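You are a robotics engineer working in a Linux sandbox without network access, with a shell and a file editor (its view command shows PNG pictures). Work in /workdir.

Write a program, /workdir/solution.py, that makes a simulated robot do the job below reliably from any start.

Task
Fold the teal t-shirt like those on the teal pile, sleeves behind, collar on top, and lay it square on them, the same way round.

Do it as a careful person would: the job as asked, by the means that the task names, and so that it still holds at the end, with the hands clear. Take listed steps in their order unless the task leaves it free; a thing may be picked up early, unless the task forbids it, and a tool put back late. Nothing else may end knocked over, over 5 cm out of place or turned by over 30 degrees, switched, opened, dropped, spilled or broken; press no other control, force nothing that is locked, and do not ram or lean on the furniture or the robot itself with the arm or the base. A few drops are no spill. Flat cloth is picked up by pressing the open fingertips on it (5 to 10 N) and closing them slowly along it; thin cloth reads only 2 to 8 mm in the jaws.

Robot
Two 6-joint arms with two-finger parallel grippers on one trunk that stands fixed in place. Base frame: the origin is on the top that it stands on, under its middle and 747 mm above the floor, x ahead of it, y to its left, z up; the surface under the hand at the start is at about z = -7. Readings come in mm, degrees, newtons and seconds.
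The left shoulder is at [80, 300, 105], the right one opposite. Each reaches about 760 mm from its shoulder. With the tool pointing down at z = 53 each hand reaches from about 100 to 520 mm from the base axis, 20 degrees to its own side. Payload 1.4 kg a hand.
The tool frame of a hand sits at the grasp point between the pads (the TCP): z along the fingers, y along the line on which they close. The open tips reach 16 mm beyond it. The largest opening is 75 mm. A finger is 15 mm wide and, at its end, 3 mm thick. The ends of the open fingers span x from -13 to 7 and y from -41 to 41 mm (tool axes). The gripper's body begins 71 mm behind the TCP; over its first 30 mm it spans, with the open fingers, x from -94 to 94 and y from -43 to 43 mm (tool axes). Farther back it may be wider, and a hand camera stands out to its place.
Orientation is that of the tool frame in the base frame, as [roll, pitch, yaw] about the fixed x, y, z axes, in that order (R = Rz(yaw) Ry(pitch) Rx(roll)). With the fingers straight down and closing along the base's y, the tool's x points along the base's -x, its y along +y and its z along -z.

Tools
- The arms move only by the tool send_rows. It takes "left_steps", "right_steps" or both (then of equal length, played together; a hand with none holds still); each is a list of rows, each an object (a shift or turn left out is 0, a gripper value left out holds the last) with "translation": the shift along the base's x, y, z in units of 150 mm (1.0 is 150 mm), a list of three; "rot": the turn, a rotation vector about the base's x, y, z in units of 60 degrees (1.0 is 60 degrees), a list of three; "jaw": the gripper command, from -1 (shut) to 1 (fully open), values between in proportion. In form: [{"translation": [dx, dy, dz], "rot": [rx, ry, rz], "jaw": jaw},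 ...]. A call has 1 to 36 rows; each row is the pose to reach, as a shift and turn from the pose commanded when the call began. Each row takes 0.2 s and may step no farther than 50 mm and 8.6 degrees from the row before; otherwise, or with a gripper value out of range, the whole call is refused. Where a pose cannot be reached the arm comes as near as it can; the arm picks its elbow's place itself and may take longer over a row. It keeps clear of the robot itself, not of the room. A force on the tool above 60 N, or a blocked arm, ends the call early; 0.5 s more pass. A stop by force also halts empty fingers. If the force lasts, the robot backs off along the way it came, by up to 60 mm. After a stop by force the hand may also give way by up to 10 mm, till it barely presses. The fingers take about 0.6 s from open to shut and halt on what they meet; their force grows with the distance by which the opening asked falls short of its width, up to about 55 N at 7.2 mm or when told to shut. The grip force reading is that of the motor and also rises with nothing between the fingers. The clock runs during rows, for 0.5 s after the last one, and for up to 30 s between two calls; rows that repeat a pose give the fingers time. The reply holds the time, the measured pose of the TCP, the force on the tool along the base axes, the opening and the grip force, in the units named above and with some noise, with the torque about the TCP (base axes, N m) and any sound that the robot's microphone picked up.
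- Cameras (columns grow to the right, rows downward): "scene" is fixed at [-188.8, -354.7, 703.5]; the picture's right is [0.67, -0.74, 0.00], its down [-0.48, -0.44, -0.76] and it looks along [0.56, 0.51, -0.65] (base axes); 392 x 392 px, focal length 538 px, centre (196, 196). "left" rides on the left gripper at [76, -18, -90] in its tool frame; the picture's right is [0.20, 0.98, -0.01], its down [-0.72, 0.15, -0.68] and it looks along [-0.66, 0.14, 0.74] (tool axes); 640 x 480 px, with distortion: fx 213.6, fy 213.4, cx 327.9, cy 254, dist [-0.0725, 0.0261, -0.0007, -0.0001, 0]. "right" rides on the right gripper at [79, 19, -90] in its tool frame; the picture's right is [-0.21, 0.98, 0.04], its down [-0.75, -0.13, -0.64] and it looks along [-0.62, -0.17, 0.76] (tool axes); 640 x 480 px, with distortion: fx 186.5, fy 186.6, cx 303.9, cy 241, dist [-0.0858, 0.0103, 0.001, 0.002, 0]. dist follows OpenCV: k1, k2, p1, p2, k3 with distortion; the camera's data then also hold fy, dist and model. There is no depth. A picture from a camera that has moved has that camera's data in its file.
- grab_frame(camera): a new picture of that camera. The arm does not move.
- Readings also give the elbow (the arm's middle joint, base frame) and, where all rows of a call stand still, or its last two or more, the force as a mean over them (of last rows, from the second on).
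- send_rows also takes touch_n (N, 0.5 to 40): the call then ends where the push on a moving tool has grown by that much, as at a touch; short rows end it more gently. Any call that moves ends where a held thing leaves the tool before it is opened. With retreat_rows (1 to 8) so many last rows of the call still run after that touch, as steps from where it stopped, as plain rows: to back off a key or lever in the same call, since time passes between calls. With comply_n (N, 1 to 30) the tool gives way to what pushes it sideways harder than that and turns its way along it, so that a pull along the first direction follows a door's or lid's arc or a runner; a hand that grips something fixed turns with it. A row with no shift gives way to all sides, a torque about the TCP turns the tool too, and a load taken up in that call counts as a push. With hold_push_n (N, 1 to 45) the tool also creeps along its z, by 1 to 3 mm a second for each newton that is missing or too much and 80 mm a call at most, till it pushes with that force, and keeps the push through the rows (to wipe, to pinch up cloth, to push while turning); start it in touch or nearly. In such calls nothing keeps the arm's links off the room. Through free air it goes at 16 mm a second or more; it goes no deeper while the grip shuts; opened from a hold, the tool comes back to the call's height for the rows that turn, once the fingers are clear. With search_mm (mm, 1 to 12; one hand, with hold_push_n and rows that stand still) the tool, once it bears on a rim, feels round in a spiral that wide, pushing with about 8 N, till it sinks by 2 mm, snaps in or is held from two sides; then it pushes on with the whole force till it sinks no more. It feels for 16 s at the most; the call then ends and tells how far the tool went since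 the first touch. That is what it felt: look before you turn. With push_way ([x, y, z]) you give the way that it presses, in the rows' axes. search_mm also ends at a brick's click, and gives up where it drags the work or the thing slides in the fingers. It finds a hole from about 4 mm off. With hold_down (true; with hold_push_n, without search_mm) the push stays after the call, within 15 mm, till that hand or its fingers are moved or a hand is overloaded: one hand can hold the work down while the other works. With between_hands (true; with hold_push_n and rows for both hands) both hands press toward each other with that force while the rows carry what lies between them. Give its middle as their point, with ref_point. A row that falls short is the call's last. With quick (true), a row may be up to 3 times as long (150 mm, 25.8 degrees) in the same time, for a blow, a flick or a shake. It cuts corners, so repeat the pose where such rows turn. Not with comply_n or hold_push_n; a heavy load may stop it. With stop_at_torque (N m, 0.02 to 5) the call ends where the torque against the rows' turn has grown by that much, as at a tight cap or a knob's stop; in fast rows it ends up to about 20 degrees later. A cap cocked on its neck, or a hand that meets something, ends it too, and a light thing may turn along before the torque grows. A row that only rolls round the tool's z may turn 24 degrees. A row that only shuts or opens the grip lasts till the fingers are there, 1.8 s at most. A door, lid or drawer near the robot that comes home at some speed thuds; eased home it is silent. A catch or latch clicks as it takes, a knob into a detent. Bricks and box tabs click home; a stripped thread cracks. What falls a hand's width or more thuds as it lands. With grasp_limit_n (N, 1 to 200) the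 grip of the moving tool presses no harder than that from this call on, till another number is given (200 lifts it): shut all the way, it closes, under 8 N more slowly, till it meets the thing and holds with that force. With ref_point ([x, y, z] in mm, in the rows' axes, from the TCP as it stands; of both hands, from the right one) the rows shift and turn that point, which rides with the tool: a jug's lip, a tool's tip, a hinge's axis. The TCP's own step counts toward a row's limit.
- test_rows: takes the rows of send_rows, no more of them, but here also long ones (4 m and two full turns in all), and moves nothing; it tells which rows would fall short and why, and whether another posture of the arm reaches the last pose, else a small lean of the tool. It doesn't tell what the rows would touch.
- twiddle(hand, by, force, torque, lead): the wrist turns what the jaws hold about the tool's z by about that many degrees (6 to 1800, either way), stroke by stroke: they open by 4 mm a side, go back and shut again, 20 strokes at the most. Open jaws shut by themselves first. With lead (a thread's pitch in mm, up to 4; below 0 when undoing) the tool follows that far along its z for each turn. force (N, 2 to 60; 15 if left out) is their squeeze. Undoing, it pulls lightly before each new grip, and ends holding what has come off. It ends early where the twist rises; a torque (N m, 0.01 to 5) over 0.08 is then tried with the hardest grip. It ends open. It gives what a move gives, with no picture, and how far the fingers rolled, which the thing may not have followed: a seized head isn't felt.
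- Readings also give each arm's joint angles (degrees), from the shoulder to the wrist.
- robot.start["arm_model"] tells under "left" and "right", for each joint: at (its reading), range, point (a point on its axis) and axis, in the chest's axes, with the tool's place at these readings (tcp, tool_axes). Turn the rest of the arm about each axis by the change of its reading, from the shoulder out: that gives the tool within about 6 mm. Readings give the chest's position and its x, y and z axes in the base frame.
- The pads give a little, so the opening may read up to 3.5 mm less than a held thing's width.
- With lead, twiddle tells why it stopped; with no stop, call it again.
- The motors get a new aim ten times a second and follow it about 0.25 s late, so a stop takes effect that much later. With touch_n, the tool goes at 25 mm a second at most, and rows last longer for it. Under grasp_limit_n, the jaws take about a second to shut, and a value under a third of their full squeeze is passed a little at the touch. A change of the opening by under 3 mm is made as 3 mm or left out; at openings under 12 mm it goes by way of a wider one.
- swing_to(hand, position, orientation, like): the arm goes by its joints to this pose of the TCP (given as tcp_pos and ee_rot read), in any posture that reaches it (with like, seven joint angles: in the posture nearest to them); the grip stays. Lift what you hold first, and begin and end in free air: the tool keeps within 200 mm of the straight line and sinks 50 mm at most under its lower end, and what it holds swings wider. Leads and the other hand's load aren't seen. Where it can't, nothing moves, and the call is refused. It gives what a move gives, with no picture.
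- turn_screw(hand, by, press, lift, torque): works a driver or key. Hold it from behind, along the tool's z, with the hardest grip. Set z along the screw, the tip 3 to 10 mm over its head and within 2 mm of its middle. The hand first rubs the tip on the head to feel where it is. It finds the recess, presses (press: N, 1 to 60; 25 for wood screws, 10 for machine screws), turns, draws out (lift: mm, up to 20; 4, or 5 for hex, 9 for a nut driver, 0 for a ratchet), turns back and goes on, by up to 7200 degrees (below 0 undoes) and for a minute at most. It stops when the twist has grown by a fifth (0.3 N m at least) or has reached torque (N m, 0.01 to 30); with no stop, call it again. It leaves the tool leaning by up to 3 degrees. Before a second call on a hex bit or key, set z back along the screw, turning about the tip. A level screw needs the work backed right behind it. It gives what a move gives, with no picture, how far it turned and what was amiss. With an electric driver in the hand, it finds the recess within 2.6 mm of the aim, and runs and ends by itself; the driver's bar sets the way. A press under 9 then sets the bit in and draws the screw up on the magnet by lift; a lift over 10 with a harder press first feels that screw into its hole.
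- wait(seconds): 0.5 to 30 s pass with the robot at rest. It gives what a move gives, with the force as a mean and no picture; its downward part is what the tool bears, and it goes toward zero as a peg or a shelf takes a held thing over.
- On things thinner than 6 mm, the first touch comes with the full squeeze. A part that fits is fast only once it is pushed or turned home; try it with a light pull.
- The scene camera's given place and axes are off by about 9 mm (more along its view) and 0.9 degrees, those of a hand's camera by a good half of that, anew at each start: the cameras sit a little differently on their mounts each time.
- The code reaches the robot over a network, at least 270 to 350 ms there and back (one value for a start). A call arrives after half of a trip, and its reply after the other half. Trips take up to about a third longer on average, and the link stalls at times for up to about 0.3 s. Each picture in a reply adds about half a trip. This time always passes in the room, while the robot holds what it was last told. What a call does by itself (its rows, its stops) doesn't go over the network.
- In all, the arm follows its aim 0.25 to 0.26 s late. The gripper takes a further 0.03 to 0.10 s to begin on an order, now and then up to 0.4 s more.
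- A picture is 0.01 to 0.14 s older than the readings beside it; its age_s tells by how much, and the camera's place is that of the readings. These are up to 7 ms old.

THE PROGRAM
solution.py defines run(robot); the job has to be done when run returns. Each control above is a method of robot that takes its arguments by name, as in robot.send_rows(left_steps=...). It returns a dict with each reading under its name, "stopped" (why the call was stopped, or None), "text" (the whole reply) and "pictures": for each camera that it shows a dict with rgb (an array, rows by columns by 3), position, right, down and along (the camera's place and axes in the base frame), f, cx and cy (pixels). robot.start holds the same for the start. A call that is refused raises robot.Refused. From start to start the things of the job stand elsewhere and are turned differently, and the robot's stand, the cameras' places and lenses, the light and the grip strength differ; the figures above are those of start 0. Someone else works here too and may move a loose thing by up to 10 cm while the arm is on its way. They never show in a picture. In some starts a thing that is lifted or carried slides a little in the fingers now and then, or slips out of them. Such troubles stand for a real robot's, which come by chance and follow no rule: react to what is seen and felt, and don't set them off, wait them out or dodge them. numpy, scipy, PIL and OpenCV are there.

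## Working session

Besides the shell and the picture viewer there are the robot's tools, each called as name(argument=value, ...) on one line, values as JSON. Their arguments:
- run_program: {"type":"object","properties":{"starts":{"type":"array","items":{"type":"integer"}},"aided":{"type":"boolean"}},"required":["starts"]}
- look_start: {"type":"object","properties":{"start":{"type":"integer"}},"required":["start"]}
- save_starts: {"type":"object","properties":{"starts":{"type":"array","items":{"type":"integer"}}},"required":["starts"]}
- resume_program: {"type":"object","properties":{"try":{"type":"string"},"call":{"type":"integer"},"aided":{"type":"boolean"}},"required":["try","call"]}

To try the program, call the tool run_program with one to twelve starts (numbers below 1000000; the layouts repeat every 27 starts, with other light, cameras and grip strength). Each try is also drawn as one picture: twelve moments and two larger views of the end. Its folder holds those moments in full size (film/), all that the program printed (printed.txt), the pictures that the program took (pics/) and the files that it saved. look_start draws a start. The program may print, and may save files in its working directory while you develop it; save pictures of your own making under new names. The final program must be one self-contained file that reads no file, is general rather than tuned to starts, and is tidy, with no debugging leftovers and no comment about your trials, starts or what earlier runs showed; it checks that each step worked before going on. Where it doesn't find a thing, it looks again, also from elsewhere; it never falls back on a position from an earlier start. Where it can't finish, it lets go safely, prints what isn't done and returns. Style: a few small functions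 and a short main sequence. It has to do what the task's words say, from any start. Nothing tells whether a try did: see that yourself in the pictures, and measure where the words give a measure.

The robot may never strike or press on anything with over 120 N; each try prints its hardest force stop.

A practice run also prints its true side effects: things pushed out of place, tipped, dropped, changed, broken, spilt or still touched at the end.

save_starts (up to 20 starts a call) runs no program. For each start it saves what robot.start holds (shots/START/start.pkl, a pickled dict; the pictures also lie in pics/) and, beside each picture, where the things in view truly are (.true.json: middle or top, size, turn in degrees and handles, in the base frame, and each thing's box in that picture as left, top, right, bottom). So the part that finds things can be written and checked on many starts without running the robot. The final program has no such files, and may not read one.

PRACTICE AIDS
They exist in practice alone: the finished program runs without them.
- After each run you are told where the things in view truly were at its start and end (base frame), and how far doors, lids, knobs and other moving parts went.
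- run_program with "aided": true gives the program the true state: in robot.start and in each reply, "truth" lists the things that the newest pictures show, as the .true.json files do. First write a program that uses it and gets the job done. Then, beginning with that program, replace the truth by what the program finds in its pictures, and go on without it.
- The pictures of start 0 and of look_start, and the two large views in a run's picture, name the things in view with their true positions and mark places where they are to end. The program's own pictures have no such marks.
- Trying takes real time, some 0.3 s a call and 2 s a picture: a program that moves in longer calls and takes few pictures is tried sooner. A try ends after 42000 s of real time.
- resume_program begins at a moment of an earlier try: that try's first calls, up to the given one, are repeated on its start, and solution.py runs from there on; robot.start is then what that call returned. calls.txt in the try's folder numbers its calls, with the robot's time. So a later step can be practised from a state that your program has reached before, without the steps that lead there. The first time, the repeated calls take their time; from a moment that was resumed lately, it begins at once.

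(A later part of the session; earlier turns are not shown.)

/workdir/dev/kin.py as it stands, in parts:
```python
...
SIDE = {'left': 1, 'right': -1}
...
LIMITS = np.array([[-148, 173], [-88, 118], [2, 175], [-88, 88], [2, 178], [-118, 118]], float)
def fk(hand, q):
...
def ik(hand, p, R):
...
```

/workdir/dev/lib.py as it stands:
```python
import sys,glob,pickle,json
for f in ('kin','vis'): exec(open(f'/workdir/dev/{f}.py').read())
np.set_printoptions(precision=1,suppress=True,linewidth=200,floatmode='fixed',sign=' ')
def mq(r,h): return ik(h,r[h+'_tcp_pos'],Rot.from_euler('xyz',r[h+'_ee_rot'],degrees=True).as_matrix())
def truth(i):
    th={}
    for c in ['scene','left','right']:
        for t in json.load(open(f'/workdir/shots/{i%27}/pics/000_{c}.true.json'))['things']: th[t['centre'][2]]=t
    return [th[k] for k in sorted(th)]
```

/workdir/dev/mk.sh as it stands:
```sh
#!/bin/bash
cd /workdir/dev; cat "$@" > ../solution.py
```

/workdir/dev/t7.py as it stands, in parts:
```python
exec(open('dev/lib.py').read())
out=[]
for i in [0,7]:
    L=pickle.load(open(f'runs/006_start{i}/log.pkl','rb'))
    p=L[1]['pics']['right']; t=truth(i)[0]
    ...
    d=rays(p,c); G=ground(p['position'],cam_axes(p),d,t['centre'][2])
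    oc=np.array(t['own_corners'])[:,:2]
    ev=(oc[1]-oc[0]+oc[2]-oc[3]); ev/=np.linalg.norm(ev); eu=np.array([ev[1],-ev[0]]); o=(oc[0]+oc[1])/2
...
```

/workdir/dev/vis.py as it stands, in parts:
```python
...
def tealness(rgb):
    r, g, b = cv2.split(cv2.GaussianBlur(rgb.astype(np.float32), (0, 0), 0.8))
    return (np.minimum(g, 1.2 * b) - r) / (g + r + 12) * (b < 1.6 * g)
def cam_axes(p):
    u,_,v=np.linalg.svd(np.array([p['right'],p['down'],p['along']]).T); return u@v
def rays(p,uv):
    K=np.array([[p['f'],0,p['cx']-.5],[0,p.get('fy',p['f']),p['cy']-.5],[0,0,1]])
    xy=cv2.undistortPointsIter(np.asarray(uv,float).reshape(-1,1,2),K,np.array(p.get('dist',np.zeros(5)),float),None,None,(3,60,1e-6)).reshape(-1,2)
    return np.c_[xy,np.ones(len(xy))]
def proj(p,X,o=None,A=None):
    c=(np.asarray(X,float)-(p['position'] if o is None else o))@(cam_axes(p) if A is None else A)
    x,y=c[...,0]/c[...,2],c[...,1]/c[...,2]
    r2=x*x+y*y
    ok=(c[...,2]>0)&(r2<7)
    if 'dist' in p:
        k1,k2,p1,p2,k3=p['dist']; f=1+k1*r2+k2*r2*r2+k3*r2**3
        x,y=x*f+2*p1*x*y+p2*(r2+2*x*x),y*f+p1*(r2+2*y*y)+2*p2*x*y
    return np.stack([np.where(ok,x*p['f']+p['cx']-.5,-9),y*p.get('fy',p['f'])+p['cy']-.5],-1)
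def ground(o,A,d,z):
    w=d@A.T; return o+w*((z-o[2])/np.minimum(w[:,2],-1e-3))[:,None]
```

View /workdir/dev/m.png

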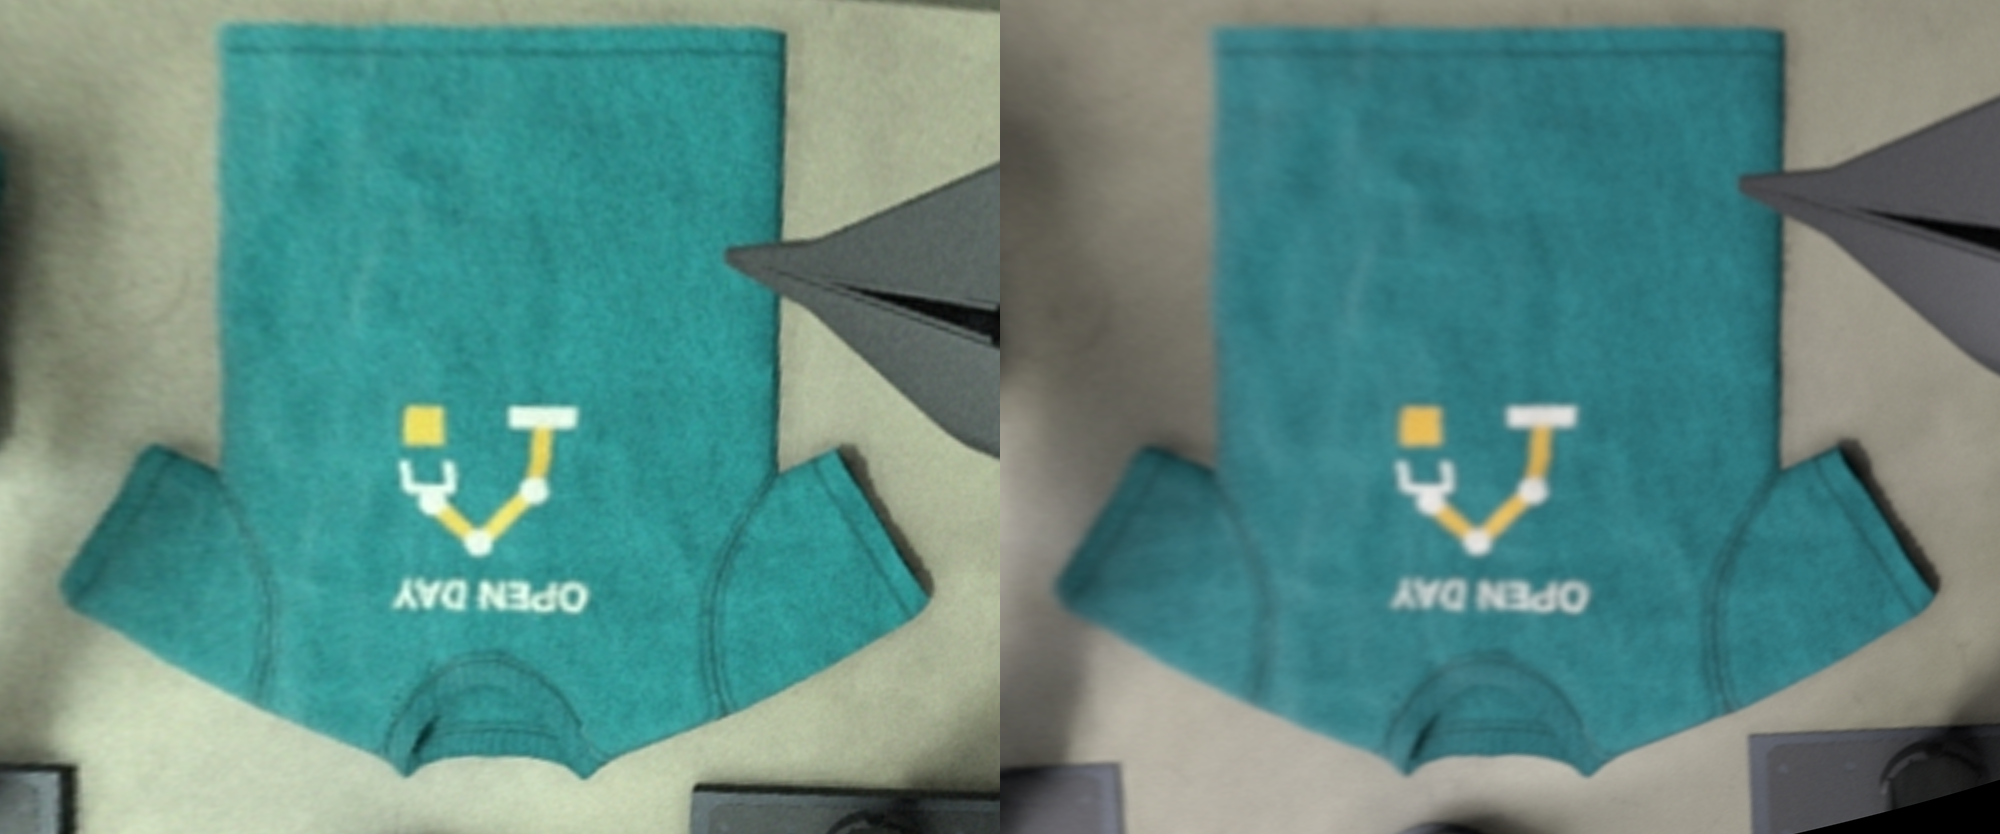

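```bash
cd /workdir; cat > dev/t8.py <<'E'
exec(open('dev/lib.py').read())
from scipy.optimize import least_squares
from scipy import ndimage as ni
HALF=np.array([(0,166.5),(-264,166.5),(-250,208),(-332,261),(-346,252),(-402,158),(-436,68),(-447,54),(-437,35),(-434.5,0)])
def poly(H): return np.vstack([H,H[-2::-1]*[1,-1]])
def sdist(P,poly):
    a=poly; e=np.roll(poly,-1,0)-a; d=P[:,None]-a; t=np.clip((d*e).sum(2)/(e*e).sum(1),0,1)
    r=d-t[...,None]*e; n=np.linalg.norm(r,axis=2); k=n.argmin(1); i=np.arange(len(P))
    return n[i,k]*np.sign(r[i,k,0]*e[k,1]-r[i,k,1]*e[k,0])
def edges(p):
    rgb=p['rgb']; T=tealness(rgb); m=(T>0.2).astype(np.uint8)
    cs=[c[:,0] for c in cv2.findContours(m,0,1)[0] if len(c)>60]
    if not cs: return np.zeros((0,2))
    c=np.vstack(cs)[::4].astype(float)
    S=cv2.GaussianBlur(m.astype(np.float32),(0,0),2); gy,gx=np.gradient(S)
    at=lambda I,q: ni.map_coordinates(I,[q[...,1],q[...,0]],order=1,mode='nearest')
    n=-np.c_[at(gx,c),at(gy,c)]; n/=np.linalg.norm(n,axis=1)[:,None]+1e-9
    red=rgb[...,0].astype(np.float32); s=np.arange(-4,4.1,.5); pr=at(red,c[:,None]+n[:,None]*s[:,None])
    lo,hi=pr[:,:2].mean(1),pr[:,-2:].mean(1)
    f=np.clip((pr-lo[:,None])/(hi-lo+1e-6)[:,None],0,1); c2=c+n*((1-f).sum(1)*.5-4.25)[:,None]
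    gin=at(rgb[...,1].astype(np.float32),c-4*n)
    ok=(hi>0.85*gin)&(c.min(1)>4)&(c[:,0]<rgb.shape[1]-5)&(c[:,1]<rgb.shape[0]-5)
    return c2[ok]
data={}
for i in [0,1,2,3,4,6,7,9]:
    L=pickle.load(open(f'runs/006_start{i}/log.pkl','rb')); t=truth(i)[0]; z=t['centre'][2]
    oc=np.array(t['own_corners'])[:,:2]
    ev=(oc[1]-oc[0]+oc[2]-oc[3]); ev/=np.linalg.norm(ev); eu=np.array([ev[1],-ev[0]]); o0=(oc[0]+oc[1])/2
    loc=lambda P:np.c_[(P[:,:2]-o0)@eu,(P[:,:2]-o0)@ev]
    for h in ['left','right']:
        V=[]
        for e in L:
            if h in e['pics']:
                p=e['pics'][h]; q=mq(e['r'],h); P,R=fk(h,q); A=cam_axes(p); d=rays(p,edges(p))
                G=ground(p['position'],A,d,z); rng=np.linalg.norm(G-p['position'],axis=1)
                w=rng**2/p['position'][2]/500
                k=(abs(sdist(loc(G),poly(HALF)))<45*w+10)&(w<2.5)
                V.append((q,R.T@(p['position']-P),R.T@A,d[k],np.maximum(w[k],.6)))
        def pose(x,v,y=np.zeros(6)):
            P,R=fk(h,v[0]+x[:6]); P=P+R@x[12:15]; return P+R@(v[1]+x[6:9])+y[:3],Rot.from_rotvec(y[3:],degrees=True).as_matrix()@R@Rot.from_rotvec(x[9:12],degrees=True).as_matrix()@v[2]
        def r1(x,v,y=np.zeros(6)): return sdist(loc(ground(*pose(x,v,y),v[3],z)),poly(HALF))/v[4]
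        rob=lambda r,s: s*np.sign(r)*np.sqrt(np.log1p((r/s)**2))
        x=np.zeros(15); pri=np.r_[[3]*6,[4]*3,[1]*3,[.01]*3]
        for s in (20,6,2): x=least_squares(lambda x:np.r_[np.concatenate([rob(r1(x,v),s) for v in V])*.2,x/pri],x).x
        print(i,h[0],'dq',x[:6],'mount',x[6:9],x[9:12],'med',np.array([np.median(abs(r1(x,v))) for v in V]))
        q=np.array([30,55,50,60,90,0.]); P,R=fk(h,q); P2,R2=fk(h,q+x[:6]); print('     tcp err',P2-P,Rot.from_matrix(R2@R.T).as_rotvec(degrees=True))
E
time python3 dev/t8.py
```

```text
0 l dq [-0.5  0.7 -0.5  1.6 -0.2  0.1] mount [-9.1  4.0  3.9] [-0.1  0.1 -0.4] med [ 1.4  1.4  2.8  1.7  0.8  1.1  3.2  0.8  0.9  1.7]
     tcp err [-3.2  6.0 -4.0] [ 0.7  1.6  0.5]
0 r dq [ 1.7  0.7 -0.3 -1.1  2.0 -2.6] mount [ 6.3  6.1 -4.1] [-0.7 -0.2 -1.0] med [ 0.8  1.0  1.3  2.2  0.7  0.9  0.8  1.4  1.4  1.0]
     tcp err [ 0.5  8.3 -4.4] [-2.0 -1.9  3.6]
1 l dq [-1.2  2.0 -2.0  4.0 -0.5  0.9] mount [-14.5   2.5  13.0] [-0.0 -0.6 -0.3] med [ 3.0  1.7  3.8  2.5  0.8  1.7  1.8  2.1  1.5  1.7]
     tcp err [-6.1 13.2 -8.8] [ 1.4  3.8  2.0]
1 r dq [ 1.4  0.1  2.5 -5.6 -0.4 -3.7] mount [ 6.7  6.5 -2.5] [ 0.1 -0.8 -1.2] med [ 1.2  3.6  1.4  1.3  0.9  1.0  1.0  2.9  2.3  1.0]
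     tcp err [ 5.4 16.2 -9.9] [ 1.0 -3.0  5.1]
2 l dq [-0.9  1.3 -2.1  3.7 -0.6  2.1] mount [-9.7 -0.3 11.1] [ 0.1  0.4 -0.1] med [ 1.8  1.7  1.9  2.6  1.3  2.0  1.6  1.4  1.8  0.9]
     tcp err [-5.8  8.0 -2.2] [ 0.5  3.1  2.8]
2 r dq [ 0.9  0.8  0.7 -2.4  0.1 -1.7] mount [ 5.5  3.6  0.3] [ 0.1 -0.8 -0.5] med [ 0.9  1.5  1.1  1.8  1.2  0.9  1.0  1.6  1.8  0.6]
     tcp err [ 1.7  8.6 -8.9] [-0.0 -1.1  2.5]
3 l dq [ 0.8  0.2  1.1 -2.8  1.0  2.6] mount [ 9.9 -6.0 -3.7] [ 0.1 -1.5  0.2] med [ 1.6  1.5  2.0  1.4  1.7  1.1  1.8  1.8  1.8  1.7]
     tcp err [ 2.6 -8.4 -6.1] [-0.5 -1.4  2.0]
3 r dq [ 0.0  0.9 -1.0  1.4 -0.1  2.4] mount [ 2.1 -3.4 -8.0] [-0.3  0.1  0.8] med [ 0.9  1.5  1.0  2.0  0.7  1.1  2.9  1.0  1.6  0.6]
     tcp err [-4.1  0.3 -3.6] [-0.1  1.5 -2.3]
4 l dq [ 0.1 -0.0  1.4 -2.1 -1.3  1.8] mount [ 0.9 -3.3 -1.8] [ 0.1 -0.9  0.2] med [ 2.3  0.9  1.6  1.6  1.0  0.6  0.9  2.4  1.4  1.2]
     tcp err [-0.5 -6.5 -5.6] [-1.9  0.3  1.3]
4 r dq [ 0.5  1.1 -0.4  0.1  0.3 -3.1] mount [-8.2 -1.0  7.8] [-0.3 -0.1 -0.3] med [ 2.6  0.7  1.5  3.2  0.5  1.0  3.3  1.7  1.9  0.8]
     tcp err [-1.0  0.5 -7.1] [-1.3  0.1  3.4]
6 l dq [-0.2  0.8 -0.2  0.6  0.4  0.8] mount [-0.7  0.9 -0.7] [ 0.2 -0.3 -0.3] med [ 1.7  2.6  1.9  3.5  0.7  1.0  0.5  1.6  1.3  1.3]
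     tcp err [-1.9  3.3 -6.2] [ 0.8  1.0  1.0]
6 r dq [-1.0  1.8 -2.5  4.3 -1.4 -1.5] mount [-2.9 -0.1  2.6] [-0.1  0.9 -0.2] med [ 2.2  1.8  1.1  3.1  0.7  1.8  2.3  0.5  1.5  0.8]
     tcp err [ -6.2 -10.4  -4.4] [-0.9  3.6  0.7]
7 l dq [-0.8  0.5 -0.1  1.1 -1.3  0.5] mount [-5.6  6.2  9.1] [-0.0  0.2 -0.9] med [ 1.9  1.1  3.6  1.7  0.6  1.1  3.0  1.2  0.7  2.2]
     tcp err [-3.2  4.7 -4.0] [-0.5  2.0  0.9]
7 r dq [-0.2  0.3  0.9 -0.5 -0.8  1.6] mount [ 3.2  0.3  2.2] [-0.1 -0.8  0.2] med [ 2.8  1.1  1.0  2.8  0.9  0.8  0.6  1.5  1.2  0.8]
     tcp err [-3.2  0.7 -6.4] [ 0.7  1.2 -1.5]
9 l dq [-1.5  1.8 -1.8  3.7 -1.8 -0.7] mount [-11.8   7.6   5.4] [ 0.4  0.7 -0.7] med [ 1.7  2.6  1.4  3.2  0.7  2.2  2.3  0.9  1.6  1.4]
     tcp err [-5.2 12.9 -7.5] [ 0.4  4.0  0.4]
9 r dq [ 1.2 -0.3  0.9 -2.0  2.1  1.6] mount [  7.5  -2.8 -11.4] [-0.2 -0.1  0.8] med [ 1.0  0.6  1.1  1.4  1.4  1.2  2.1  2.9  1.7  1.2]
     tcp err [ 1.4  7.4 -0.8] [-0.7 -2.1 -0.9]
real	0m21.856s
user	0m42.754s
sys	0m0.236s
```

save_starts(starts=[46,73,100,127,154,181,208,235,262,289,316])

```text
shots/46: start.pkl, pics/000_scene.true.json, pics/000_right.true.json, pics/000_left.true.json
shots/73: start.pkl, pics/000_scene.true.json, pics/000_right.true.json, pics/000_left.true.json
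shots/100: start.pkl, pics/000_scene.true.json, pics/000_right.true.json, pics/000_left.true.json
shots/127: start.pkl, pics/000_scene.true.json, pics/000_right.true.json, pics/000_left.true.json
shots/154: start.pkl, pics/000_scene.true.json, pics/000_right.true.json, pics/000_left.true.json
shots/181: start.pkl, pics/000_scene.true.json, pics/000_right.true.json, pics/000_left.true.json
shots/208: start.pkl, pics/000_scene.true.json, pics/000_right.true.json, pics/000_left.true.json
shots/235: start.pkl, pics/000_scene.true.json, pics/000_right.true.json, pics/000_left.true.json
shots/262: start.pkl, pics/000_scene.true.json, pics/000_right.true.json, pics/000_left.true.json
shots/289: start.pkl, pics/000_scene.true.json, pics/000_right.true.json, pics/000_left.true.json
shots/316: start.pkl, pics/000_scene.true.json, pics/000_right.true.json, pics/000_left.true.json
```

```bash
cd /workdir; cat > dev/mot.py <<'E'
import time, pickle, cv2
np.set_printoptions(precision=1,suppress=True,linewidth=200)
HANDS=('left','right')
T0=time.time()
PLAY=np.array([0.3,0.85,1.0,1.0,1.05,1.15])
GAIN=np.array([80,80,80,10,10,10.])
LOOK=np.array([-25,10,97,80,33,58.])
UP=np.array([0,0,1.])
LOG=[]
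def log(*a):
    with open('log.txt','a') as f: print(*a,file=f)
def pose(yaw, tilt):
    return Rot.from_euler('ZY', [yaw, 180 - tilt], degrees=True).as_matrix()
def turn(axis,deg): return Rot.from_rotvec(np.asarray(axis,float)/np.linalg.norm(axis)*deg,degrees=True).as_matrix()
def azim(h,p):
    return np.degrees(np.arctan2(p[1]-300*SIDE[h],p[0]-60))
def valid(q): return q is not None and np.all(q>LIMITS[:,0]+4) and np.all(q<LIMITS[:,1]-4) and q[2]>30
def reach(h,p,R):
    a=np.radians(azim(h,p))
    for t in np.arange(0,110,1.):
        q=ik(h,p,turn([np.sin(a),-np.cos(a),0],t)@R)
        if valid(q): return q
    raise ValueError(f'unreachable {h} {p}')
def press(h,q,n):
    z=fk(h,q)[0][2]
    lever=np.array([fk(h,q+e)[0][2]-z for e in np.eye(6)*.1])/np.radians(.1)/1000
    return -np.degrees(n*lever/GAIN)
class Bot:
    def __init__(s, robot):
        s.robot=robot; s.r=robot.start
        s.aim={h:s.q(h) for h in HANDS}; s.sent={h:fk(h,s.aim[h]) for h in HANDS}
        s.slack={h:np.zeros(6) for h in HANDS}; s.trim={h:np.zeros(6) for h in HANDS}
        s.gap={h:s.r[h+'_finger_gap'] if s.r[h+'_finger_gap']>15 else 0 for h in HANDS}
        s.push={h:0 for h in HANDS}; s.R={h:s.sent[h][1] for h in HANDS}
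    def pos(s,h): return np.array(s.r[h+'_tcp_pos'],float)
    def at(s,h): return fk(h,s.aim[h])[0]
    def q(s,h): return ik(h,s.pos(h),Rot.from_euler('xyz',s.r[h+'_ee_rot'],degrees=True).as_matrix())
    def show(s,tag,hands=HANDS):
        r=s.r
        log(tag,'real',round(time.time()-T0),'sim',r['clock'],r['stopped'] or '', *[l for l in r['text'].split('\n') if 'reach' in l or 'sound' in l or 'short' in l],
            *[f"| {h[0]} {s.at(h).round()} err {s.pos(h)-s.at(h)} Fz {r[h+'_contact_force'][2]} gap {r[h+'_finger_gap']}/{r[h+'_grasp_force']}" for h in hands])
    def play(s,knots,step=35,hold=0):
        """knots: hand -> list of (q,gap,push)"""
        paths={h:[] for h in knots}
        for k in range(len(next(iter(knots.values())))):
            n=1
            for h in knots:
                P=[fk(h,q) for q in np.linspace(s.aim[h],knots[h][k][0],5)]
                n=max(n,*[4*max(np.linalg.norm(a[0]-b[0])/step,np.degrees(Rot.from_matrix(a[1]@b[1].T).magnitude())/7) for a,b in zip(P,P[1:])])
            n=int(np.ceil(n-.02))
            for h in knots:
                q1,g1,f1=knots[h][k]
                for x in np.linspace(np.r_[s.aim[h],s.gap[h],s.push[h]],np.r_[q1,s.gap[h] if g1 is None else g1,f1],n+1)[1:]:
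                    s.slack[h]=np.clip(s.slack[h]+np.clip(2*(x[:6]-s.aim[h]),-1,1),-PLAY,PLAY)
                    s.aim[h],s.gap[h],s.push[h]=x[:6],x[6],x[7]
                    paths[h].append(np.r_[np.clip(x[:6]+s.slack[h]+s.trim[h]+(press(h,x[:6],x[7]) if x[7] else 0),LIMITS[:,0]+.5,LIMITS[:,1]-.5),x[6]])
        rows={h:[] for h in knots}; last={h:np.r_[ik(h,*s.sent[h]),paths[h][0][6]] for h in knots}
        for k in range(len(next(iter(paths.values())))):
            n=1
            for h in knots:
                a,b=fk(h,last[h][:6]),fk(h,paths[h][k][:6]); n=max(n,np.linalg.norm(a[0]-b[0])/48,np.degrees(Rot.from_matrix(a[1]@b[1].T).magnitude())/8.3)
            for h in knots:
                rows[h]+=list(np.linspace(last[h],paths[h][k],int(np.ceil(n))+1)[1:]); last[h]=paths[h][k]
        for h in knots: rows[h]+=rows[h][-1:]*hold
        for a in range(0,len(next(iter(rows.values()))),36):
            args={}
            for h in knots:
                p0,R0=s.sent[h]; args[h+'_steps']=[]
                for x in rows[h][a:a+36]:
                    p,R=s.sent[h]=fk(h,x[:6])
                    args[h+'_steps'].append({'translation':((p-p0)/150).tolist(),'rot':(Rot.from_matrix(R@R0.T).as_rotvec(degrees=True)/60).tolist(),'jaw':float(np.clip(x[6]/37.5-1,-1,1))})
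            s.r=s.robot.send_rows(**args)
            if s.r['stopped'] or 'out of reach' in s.r['text']:
                s.show('!!STOP')
                for h in knots: s.sent[h]=fk(h,s.q(h)+s.slack[h]); s.aim[h]=s.q(h)
                return False
        return True
    def joints(s,goals,gap=None,hold=0):
        for h in goals: s.trim[h]=np.zeros(6)
        return s.play({h:[(np.array(q,float),gap,0)] for h,q in goals.items()},step=42,hold=hold)
    def line(s,ways,step=25,gap=None,push=0,hold=0):
        """ways: hand -> list of points or (point,R)"""
        knots={h:[] for h in ways}; cur={h:(s.at(h),s.R[h]) for h in ways}
        for k in range(len(next(iter(ways.values())))):
            nxt={h:ways[h][k] if isinstance(ways[h][k],tuple) else (ways[h][k],cur[h][1]) for h in ways}
            n=int(np.ceil(max(np.linalg.norm(nxt[h][0]-cur[h][0]) for h in ways)/step+1e-6))
            for h in ways:
                rv=Rot.from_matrix(nxt[h][1]@cur[h][1].T).as_rotvec()
                for t in np.arange(1,n+1)/n: knots[h].append((reach(h,cur[h][0]*(1-t)+nxt[h][0]*t,Rot.from_rotvec(rv*t).as_matrix()@cur[h][1]),gap,0))
                s.R[h]=nxt[h][1]
            cur=nxt
        if push:
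            for h in ways: knots[h]+=[(knots[h][-1][0],gap,push*f) for f in (.5,1)]
        return s.play(knots,step=step*1.1,hold=hold)
    def fix(s,hands=HANDS):
        for h in hands: s.trim[h]=s.trim[h]+s.aim[h]-s.q(h)
    def pics(s,tag,*cams):
        e={'tag':tag,'r':{k:v for k,v in s.r.items() if k!='pictures'},'pics':{}}; T=[]
        for c in cams or ('left','right','scene'):
            r=s.robot.grab_frame(camera=c); e['pics'][c]=r['pictures'][c]; T+=r.get('truth',[])
        e['truth']=T; LOG.append(e); pickle.dump(LOG,open('log.pkl','wb'))
        for t in T:
            if t['name']=='teal t-shirt':
                log('    truth',tag,'c',t['centre'],'top',t['top_z'],'own',t['own_corners'],'neck',t['neck']); return t
def pinch(b,pts,R,gap,force,rows=6,pic=True):
    b.joints({h:reach(h,pts[h]+UP*90,R[h]) for h in pts},gap=gap); b.R.update(R)
    b.line({h:[pts[h]+UP*45] for h in pts},step=20,hold=1); b.show('hover',pts); b.fix(pts)
    b.line({h:[pts[h]+UP*16] for h in pts},step=12,push=force); b.show('press',pts)
    b.play({h:[(b.aim[h],gap*(1-i/rows),force+.5*(i%2)) for i in range(1,rows+1)] for h in pts},hold=2); b.show('shut',pts)
    if pic: b.pics('shut',*pts)
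E
python3 - <<'E'
import pickle
K={}
for k in range(12):
    s=pickle.load(open(f'/workdir/shots/{19+27*k}/start.pkl','rb')); K[round(float(s['pictures']['scene']['position'][0]),1)]=k
open('/workdir/dev/key.py','w').write(f"def variant(robot): return {K}.get(round(float(robot.start['pictures']['scene']['position'][0]),1),0)\n"); print(len(K))
E
cat > dev/e.py <<'E'
def frame(t,use):
    M=np.array([(0,-166.5),(0,166.5),(-346,252),(-346,-252),(-434.5,0)])[use]
    P=np.array(t['own_corners']+[t['neck']])[use,:2]
    a,c=M-M.mean(0),P-P.mean(0); ang=np.arctan2((a[:,0]*c[:,1]-a[:,1]*c[:,0]).sum(),(a*c).sum())
    eu=np.array([np.cos(ang),np.sin(ang),0]); ev=np.cross(UP,eu)
    return np.r_[P.mean(0),Z]-eu*M[:,0].mean()-ev*M[:,1].mean(),eu,ev,np.degrees(ang)
def away(b,tag):
    b.joints({h:LOOK for h in HANDS},gap=0,hold=1); b.show('away',()); return b.pics(tag)
def side(b,fr,sg,gap,force,H,lean):
    o,eu,ev,ang=fr; W=95
    hh,hs=('left','right') if sg>0 else ('right','left')
    pts={hh:o-22*eu+sg*W*ev,hs:o-400*eu+sg*W*ev}
    R={hh:pose(ang,25),hs:pose(ang,-20)}
    pinch(b,pts,R,gap,force)
    pts={hh:pts[hh]+4*eu,hs:pts[hs]-4*eu}
    at=lambda h,s,z:pts[h]-sg*ev*s+UP*z
    b.line({h:[at(h,0,45),at(h,H-40,H)] for h in pts}); b.show('up'); b.pics('up')
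    R2={h:turn(eu,-sg*lean)@R[h] for h in pts}
    b.line({h:[at(h,H-55,170),at(h,H-90,150),(at(h,45,65),R2[h]),at(h,20,45),at(h,0,24)] for h in pts},step=20); b.show('laid'); b.pics('laid','scene')
    b.play({h:[(b.aim[h],25,0)] for h in pts})
    b.line({h:[at(h,-25,35),at(h,-30,110)] for h in pts}); b.show('off')
    return away(b,'side')
def run(robot):
    global Z
    k=variant(robot); b=Bot(robot)
    gap=[35,50,70][k%3]; force=[4,8][k//3%2]; lean=[0,35][k%2]; mode=k//6
    log('variant',k,gap,force,lean,mode)
    t=away(b,'start'); Z=t['centre'][2]
    t=side(b,frame(t,[0,1,2,3,4]),1,gap,force,215,lean)
    t=side(b,frame(t,[0,3,4]),-1,gap,force,205,lean)
    oc=np.array(t['own_corners']); n=np.array(t['neck']); d=(oc[0]+oc[1])/2-n; d[2]=0; eu=d/np.linalg.norm(d); ev=np.cross(UP,eu); n[2]=Z+4; o=n+434.5*eu; ang=np.degrees(np.arctan2(eu[1],eu[0]))
    if mode==0:
        pts={h:o-220*eu+SIDE[h]*78*ev for h in HANDS}
        pinch(b,pts,{h:pose(ang-90*SIDE[h],20) for h in HANDS},max(gap,50),force)
        at=lambda h,s,z:pts[h]+eu*s+UP*z+SIDE[h]*4*ev
        b.line({h:[at(h,0,45),at(h,-100,270)] for h in pts}); b.show('up'); b.pics('up')
        b.line({h:[at(h,-90,235),at(h,-50,205),at(h,130,30)] for h in pts},step=20); b.show('laid')
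        b.play({h:[(b.aim[h],30,0)] for h in pts})
        b.line({h:[at(h,155,40),at(h,155,110)] for h in pts})
    else:
        pts={h:o-395*eu+SIDE[h]*78*ev for h in HANDS}
        pinch(b,pts,{h:pose(ang-90*SIDE[h],20) for h in HANDS},max(gap,50),force)
        at=lambda h,s,z:pts[h]+eu*s+UP*z+SIDE[h]*4*ev
        b.line({h:[at(h,0,45),at(h,120,250),at(h,100,460)] for h in pts},step=30); b.show('up'); b.pics('up')
        b.line({h:[at(h,110,420),at(h,150,390),at(h,300,220)] for h in pts},step=20); b.pics('half','scene')
        b.line({h:[at(h,270,170),at(h,120,30)] for h in pts},step=20); b.show('laid')
        b.play({h:[(b.aim[h],30,0)] for h in pts})
        b.line({h:[at(h,95,40),at(h,95,110)] for h in pts})
    away(b,'end')
E
cat > dev/fake.py <<'E'
"""kinematic dry run of solution.py (no cloth)"""
import sys,pickle,json,os,numpy as np
from scipy.spatial.transform import Rotation as Rot
exec(open('/workdir/dev/lib.py').read())
class Robot:
    class Refused(Exception): pass
    def __init__(s,i):
        s.start=pickle.load(open(f'/workdir/shots/{i}/start.pkl','rb')); s.start['truth']=truth(i); s.r=dict(s.start); s.t=0
    def grab_frame(s,camera): s.t+=.5; return {'pictures':{camera:s.start['pictures'][camera]},'truth':s.start['truth']}
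    def send_rows(s,**kw):
        r=dict(s.r)
        for h in ('left','right'):
            rows=kw.get(h+'_steps')
            if not rows: continue
            assert len(rows)<=36; n=len(rows)
            p0=np.array(r[h+'_tcp_pos']); R0=Rot.from_euler('xyz',r[h+'_ee_rot'],degrees=True); p,R=p0,R0
            for row in rows:
                p2=p0+150*np.array(row['translation']); R2=Rot.from_rotvec(60*np.array(row['rot']),degrees=True)*R0
                assert np.linalg.norm(p2-p)<=50 and (R2*R.inv()).magnitude()<=np.radians(8.6)
                p,R=p2,R2
            r[h+'_tcp_pos']=list(p); r[h+'_ee_rot']=list(R.as_euler('xyz',degrees=True)); r[h+'_finger_gap']=max(3,(row['jaw']+1)*37.5)
        s.t+=n*.2+.85; r['clock']=round(s.t,1); s.r=r; return r
os.makedirs('/tmp/fk',exist_ok=True); os.chdir('/tmp/fk')
for i in sys.argv[1:]:
    open('log.txt','w'); g={}; exec(open('/workdir/solution.py').read(),g); r=Robot(int(i)); g['run'](r); print(i,'ok',r.t)
E
dev/mk.sh kin.py mot.py key.py e.py; python3 dev/fake.py 19 46 316; cut -c1-200 /tmp/fk/log.txt | grep -v truth | tail -8
```

```text
12
19 ok 98.30000000000001
46 ok 97.5
316 ok 103.25000000000001
off real 0 sim 59.1  | l [ 154.0 -143.0  110.0] err [-0.9  0.5 15.5] Fz -0.6 gap 25.0/0.1 | r [ 540.0 -146.0  110.0] err [-0.7 -0.2 17.3] Fz -0.7 gap 25.0/0.0
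away real 0 sim 63.1 
hover real 0 sim 72.8  | l [ 165.0   60.0   49.0] err [ 1.5  2.8 -7.8] Fz -0.6 gap 70.0/0.1 | r [164.0 -96.0  49.0] err [ 1.5 -2.8 -7.4] Fz -0.7 gap 70.0/0.0
press real 0 sim 74.6  | l [ 165.0   60.0   20.0] err [ -7.2  17.4 -13.2] Fz -0.6 gap 70.0/0.1 | r [164.0 -96.0  20.0] err [ -8.0 -16.4 -11.8] Fz -0.7 gap 70.0/0.0
shut real 0 sim 77.1  | l [ 165.0   60.0   20.0] err [ -7.2  17.4 -13.2] Fz -0.6 gap 3/0.1 | r [164.0 -96.0  20.0] err [ -8.0 -16.4 -11.8] Fz -0.7 gap 3/0.0
up real 0 sim 82.5  | l [ 265.0   63.0  464.0] err [-8.8 -1.6  9.6] Fz -0.6 gap 3/0.1 | r [ 264.0 -101.0  464.0] err [-8.7  2.2  9.6] Fz -0.7 gap 3/0.0
laid real 0 sim 92.6  | l [ 285.0   63.0   34.0] err [-0.4 -1.4  9.1] Fz -0.6 gap 3/0.1 | r [ 284.0 -101.0   34.0] err [-0.2  1.3  8.3] Fz -0.7 gap 3/0.0
away real 0 sim 101.8 
```

```bash
cd /workdir; sed -i 's/pose(ang-90\*SIDE\[h\],20)/pose(ang-90*SIDE[h],25)/' dev/e.py; dev/mk.sh kin.py mot.py key.py e.py; python3 dev/fake.py 19 316
```

```text
19 ok 98.30000000000001
316 ok 103.25000000000001
```

run_program(starts=[19,46,73,100,127,154,181,208,235,262,289,316], aided=true)

```text
start 19: the program ran to its end; ended at 87 s after 57 calls; force stops 0; side effects: none; picture: runs/008_start19/film.png
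truly, at the start (base frame, mm): teal t-shirt middle [327.0, -19.0, 0.0], its own corners (two of the hem, then the upper outer ends) [[558.0, -187.0, 0.0], [560.0, 146.0, 0.0], [214.0, 234.0, 1.0], [211.0, -270.0, 1.0]], the middle of its top edge [125.0, -18.0, 0.0], 100% lying open; folded teal t-shirt middle [375.0, 420.0, 28.0]; folded teal t-shirt middle [372.0, 412.0, 8.0]
truly, at the end (base frame, mm): teal t-shirt middle [387.0, -21.0, 8.0], its own corners (two of the hem, then the upper outer ends) [[296.0, -153.0, 0.0], [280.0, 105.0, 0.0], [402.0, 123.0, -1.0], [389.0, -181.0, -1.0]], the middle of its top edge [273.0, -18.0, 0.0], 50% lying open; folded teal t-shirt middle [375.0, 420.0, 28.0]; folded teal t-shirt middle [372.0, 412.0, 8.0]

start 46: the program ran to its end; ended at 94 s after 57 calls; force stops 0; side effects: none; picture: runs/008_start46/film.png
truly, at the start (base frame, mm): teal t-shirt middle [327.0, -19.0, 0.0], its own corners (two of the hem, then the upper outer ends) [[558.0, -187.0, 0.0], [560.0, 146.0, 0.0], [214.0, 234.0, 1.0], [211.0, -270.0, 1.0]], the middle of its top edge [125.0, -18.0, 0.0], 100% lying open; folded teal t-shirt middle [375.0, 420.0, 28.0]; folded teal t-shirt middle [372.0, 412.0, 8.0]
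truly, at the end (base frame, mm): teal t-shirt middle [388.0, -34.0, 8.0], its own corners (two of the hem, then the upper outer ends) [[323.0, -182.0, 0.0], [266.0, 77.0, 0.0], [387.0, 67.0, -1.0], [330.0, -210.0, 5.0]], the middle of its top edge [272.0, -30.0, 2.0], 45% lying open; folded teal t-shirt middle [375.0, 420.0, 28.0]; folded teal t-shirt middle [372.0, 412.0, 8.0]

start 73: the program ran to its end; ended at 86 s after 57 calls; force stops 0; side effects: none; picture: runs/008_start73/film.png
truly, at the start (base frame, mm): teal t-shirt middle [327.0, -19.0, 0.0], its own corners (two of the hem, then the upper outer ends) [[558.0, -187.0, 0.0], [560.0, 146.0, 0.0], [214.0, 234.0, 1.0], [211.0, -270.0, 1.0]], the middle of its top edge [125.0, -18.0, 0.0], 100% lying open; folded teal t-shirt middle [375.0, 420.0, 28.0]; folded teal t-shirt middle [372.0, 412.0, 8.0]
truly, at the end (base frame, mm): teal t-shirt middle [396.0, -15.0, 7.0], its own corners (two of the hem, then the upper outer ends) [[316.0, -168.0, 0.0], [315.0, 100.0, 0.0], [389.0, 173.0, -1.0], [398.0, -187.0, -1.0]], the middle of its top edge [284.0, -5.0, 0.0], 52% lying open; folded teal t-shirt middle [375.0, 420.0, 28.0]; folded teal t-shirt middle [372.0, 412.0, 8.0]

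start 100: the program ran to its end; ended at 95 s after 57 calls; force stops 0; side effects: none; picture: runs/008_start100/film.png
truly, at the start (base frame, mm): teal t-shirt middle [327.0, -19.0, 0.0], its own corners (two of the hem, then the upper outer ends) [[558.0, -187.0, 0.0], [560.0, 146.0, 0.0], [214.0, 234.0, 1.0], [211.0, -270.0, 1.0]], the middle of its top edge [125.0, -18.0, 0.0], 100% lying open; folded teal t-shirt middle [375.0, 420.0, 28.0]; folded teal t-shirt middle [372.0, 412.0, 8.0]
truly, at the end (base frame, mm): teal t-shirt middle [387.0, -16.0, 7.0], its own corners (two of the hem, then the upper outer ends) [[289.0, -175.0, 0.0], [292.0, 144.0, 0.0], [326.0, 187.0, 0.0], [316.0, -222.0, 4.0]], the middle of its top edge [280.0, 3.0, 2.0], 50% lying open; folded teal t-shirt middle [375.0, 420.0, 28.0]; folded teal t-shirt middle [372.0, 412.0, 8.0]

start 127: the program ran to its end; ended at 94 s after 57 calls; force stops 0; side effects: none; picture: runs/008_start127/film.png
truly, at the start (base frame, mm): teal t-shirt middle [327.0, -19.0, 0.0], its own corners (two of the hem, then the upper outer ends) [[558.0, -187.0, 0.0], [560.0, 146.0, 0.0], [214.0, 234.0, 1.0], [211.0, -270.0, 1.0]], the middle of its top edge [125.0, -18.0, 0.0], 100% lying open; folded teal t-shirt middle [375.0, 420.0, 28.0]; folded teal t-shirt middle [372.0, 412.0, 8.0]
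truly, at the end (base frame, mm): teal t-shirt middle [458.0, 38.0, 11.0], its own corners (two of the hem, then the upper outer ends) [[554.0, -75.0, 8.0], [355.0, 104.0, 0.0], [328.0, 131.0, -1.0], [511.0, -127.0, -1.0]], the middle of its top edge [381.0, -69.0, 0.0], 47% lying open; folded teal t-shirt middle [375.0, 420.0, 28.0]; folded teal t-shirt middle [372.0, 412.0, 8.0]

start 154: the program ran to its end; ended at 93 s after 57 calls; force stops 0; side effects: none; picture: runs/008_start154/film.png
truly, at the start (base frame, mm): teal t-shirt middle [327.0, -19.0, 0.0], its own corners (two of the hem, then the upper outer ends) [[558.0, -187.0, 0.0], [560.0, 146.0, 0.0], [214.0, 234.0, 1.0], [211.0, -270.0, 1.0]], the middle of its top edge [125.0, -18.0, 0.0], 100% lying open; folded teal t-shirt middle [375.0, 420.0, 28.0]; folded teal t-shirt middle [372.0, 412.0, 8.0]
truly, at the end (base frame, mm): teal t-shirt middle [398.0, -18.0, 12.0], its own corners (two of the hem, then the upper outer ends) [[327.0, -167.0, 0.0], [310.0, 109.0, 0.0], [407.0, 125.0, -1.0], [314.0, -150.0, 37.0]], the middle of its top edge [292.0, -26.0, 0.0], 42% lying open; folded teal t-shirt middle [375.0, 420.0, 28.0]; folded teal t-shirt middle [372.0, 412.0, 8.0]

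start 181: the program ran to its end; ended at 96 s after 59 calls; force stops 0; side effects: none; picture: runs/008_start181/film.png
truly, at the start (base frame, mm): teal t-shirt middle [327.0, -19.0, 0.0], its own corners (two of the hem, then the upper outer ends) [[558.0, -187.0, 0.0], [560.0, 146.0, 0.0], [214.0, 234.0, 1.0], [211.0, -270.0, 1.0]], the middle of its top edge [125.0, -18.0, 0.0], 100% lying open; folded teal t-shirt middle [375.0, 420.0, 28.0]; folded teal t-shirt middle [372.0, 412.0, 8.0]
truly, at the end (base frame, mm): teal t-shirt middle [367.0, -17.0, 16.0], its own corners (two of the hem, then the upper outer ends) [[394.0, -116.0, 0.0], [340.0, 51.0, -1.0], [357.0, 129.0, -1.0], [343.0, -180.0, -1.0]], the middle of its top edge [242.0, -14.0, 0.0], 43% lying open; folded teal t-shirt middle [375.0, 420.0, 28.0]; folded teal t-shirt middle [372.0, 412.0, 8.0]

start 208: the program ran to its end; ended at 98 s after 59 calls; force stops 0; side effects: none; picture: runs/008_start208/film.png
truly, at the start (base frame, mm): teal t-shirt middle [327.0, -19.0, 0.0], its own corners (two of the hem, then the upper outer ends) [[558.0, -187.0, 0.0], [560.0, 146.0, 0.0], [214.0, 234.0, 1.0], [211.0, -270.0, 1.0]], the middle of its top edge [125.0, -18.0, 0.0], 100% lying open; folded teal t-shirt middle [375.0, 420.0, 28.0]; folded teal t-shirt middle [372.0, 412.0, 8.0]
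truly, at the end (base frame, mm): teal t-shirt middle [355.0, -26.0, 14.0], its own corners (two of the hem, then the upper outer ends) [[293.0, -100.0, 0.0], [315.0, 68.0, 0.0], [358.0, 139.0, -1.0], [336.0, -165.0, -1.0]], the middle of its top edge [234.0, -19.0, 0.0], 43% lying open; folded teal t-shirt middle [375.0, 420.0, 28.0]; folded teal t-shirt middle [372.0, 412.0, 8.0]

start 235: the program ran to its end; ended at 98 s after 59 calls; force stops 0; side effects: none; picture: runs/008_start235/film.png
truly, at the start (base frame, mm): teal t-shirt middle [327.0, -19.0, 0.0], its own corners (two of the hem, then the upper outer ends) [[558.0, -187.0, 0.0], [560.0, 146.0, 0.0], [214.0, 234.0, 1.0], [211.0, -270.0, 1.0]], the middle of its top edge [125.0, -18.0, 0.0], 100% lying open; folded teal t-shirt middle [375.0, 420.0, 28.0]; folded teal t-shirt middle [372.0, 412.0, 8.0]
truly, at the end (base frame, mm): teal t-shirt middle [382.0, -18.0, 17.0], its own corners (two of the hem, then the upper outer ends) [[394.0, -142.0, 0.0], [362.0, 20.0, -1.0], [400.0, 101.0, -1.0], [277.0, -178.0, 2.0]], the middle of its top edge [318.0, 28.0, 0.0], 37% lying open; folded teal t-shirt middle [375.0, 420.0, 28.0]; folded teal t-shirt middle [372.0, 412.0, 8.0]

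start 262: the program ran to its end; ended at 98 s after 59 calls; force stops 0; side effects: none; picture: runs/008_start262/film.png
truly, at the start (base frame, mm): teal t-shirt middle [327.0, -19.0, 0.0], its own corners (two of the hem, then the upper outer ends) [[558.0, -187.0, 0.0], [560.0, 146.0, 0.0], [214.0, 234.0, 1.0], [211.0, -270.0, 1.0]], the middle of its top edge [125.0, -18.0, 0.0], 100% lying open; folded teal t-shirt middle [375.0, 420.0, 28.0]; folded teal t-shirt middle [372.0, 412.0, 8.0]
truly, at the end (base frame, mm): teal t-shirt middle [353.0, -27.0, 20.0], its own corners (two of the hem, then the upper outer ends) [[332.0, -102.0, 0.0], [336.0, 37.0, 0.0], [410.0, 119.0, -1.0], [323.0, -145.0, -1.0]], the middle of its top edge [278.0, -3.0, 22.0], 31% lying open; folded teal t-shirt middle [375.0, 420.0, 28.0]; folded teal t-shirt middle [372.0, 412.0, 8.0]

start 289: the program ran to its end; ended at 90 s after 59 calls; force stops 0; side effects: none; picture: runs/008_start289/film.png
truly, at the start (base frame, mm): teal t-shirt middle [327.0, -19.0, 0.0], its own corners (two of the hem, then the upper outer ends) [[558.0, -187.0, 0.0], [560.0, 146.0, 0.0], [214.0, 234.0, 1.0], [211.0, -270.0, 1.0]], the middle of its top edge [125.0, -18.0, 0.0], 100% lying open; folded teal t-shirt middle [375.0, 420.0, 28.0]; folded teal t-shirt middle [372.0, 412.0, 8.0]
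truly, at the end (base frame, mm): teal t-shirt middle [363.0, -10.0, 17.0], its own corners (two of the hem, then the upper outer ends) [[308.0, -119.0, 0.0], [350.0, 46.0, 0.0], [375.0, 96.0, 4.0], [341.0, -153.0, -1.0]], the middle of its top edge [249.0, -13.0, 0.0], 39% lying open; folded teal t-shirt middle [375.0, 420.0, 28.0]; folded teal t-shirt middle [372.0, 412.0, 8.0]

start 316: the program ran to its end; ended at 105 s after 59 calls; force stops 0; side effects: none; picture: runs/008_start316/film.png
truly, at the start (base frame, mm): teal t-shirt middle [327.0, -19.0, 0.0], its own corners (two of the hem, then the upper outer ends) [[558.0, -187.0, 0.0], [560.0, 146.0, 0.0], [214.0, 234.0, 1.0], [211.0, -270.0, 1.0]], the middle of its top edge [125.0, -18.0, 0.0], 100% lying open; folded teal t-shirt middle [375.0, 420.0, 28.0]; folded teal t-shirt middle [372.0, 412.0, 8.0]
truly, at the end (base frame, mm): teal t-shirt middle [353.0, -24.0, 14.0], its own corners (two of the hem, then the upper outer ends) [[389.0, -134.0, 0.0], [354.0, 19.0, 0.0], [359.0, 115.0, -1.0], [346.0, -187.0, -1.0]], the middle of its top edge [261.0, -20.0, 0.0], 36% lying open; folded teal t-shirt middle [375.0, 420.0, 28.0]; folded teal t-shirt middle [372.0, 412.0, 8.0]
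```

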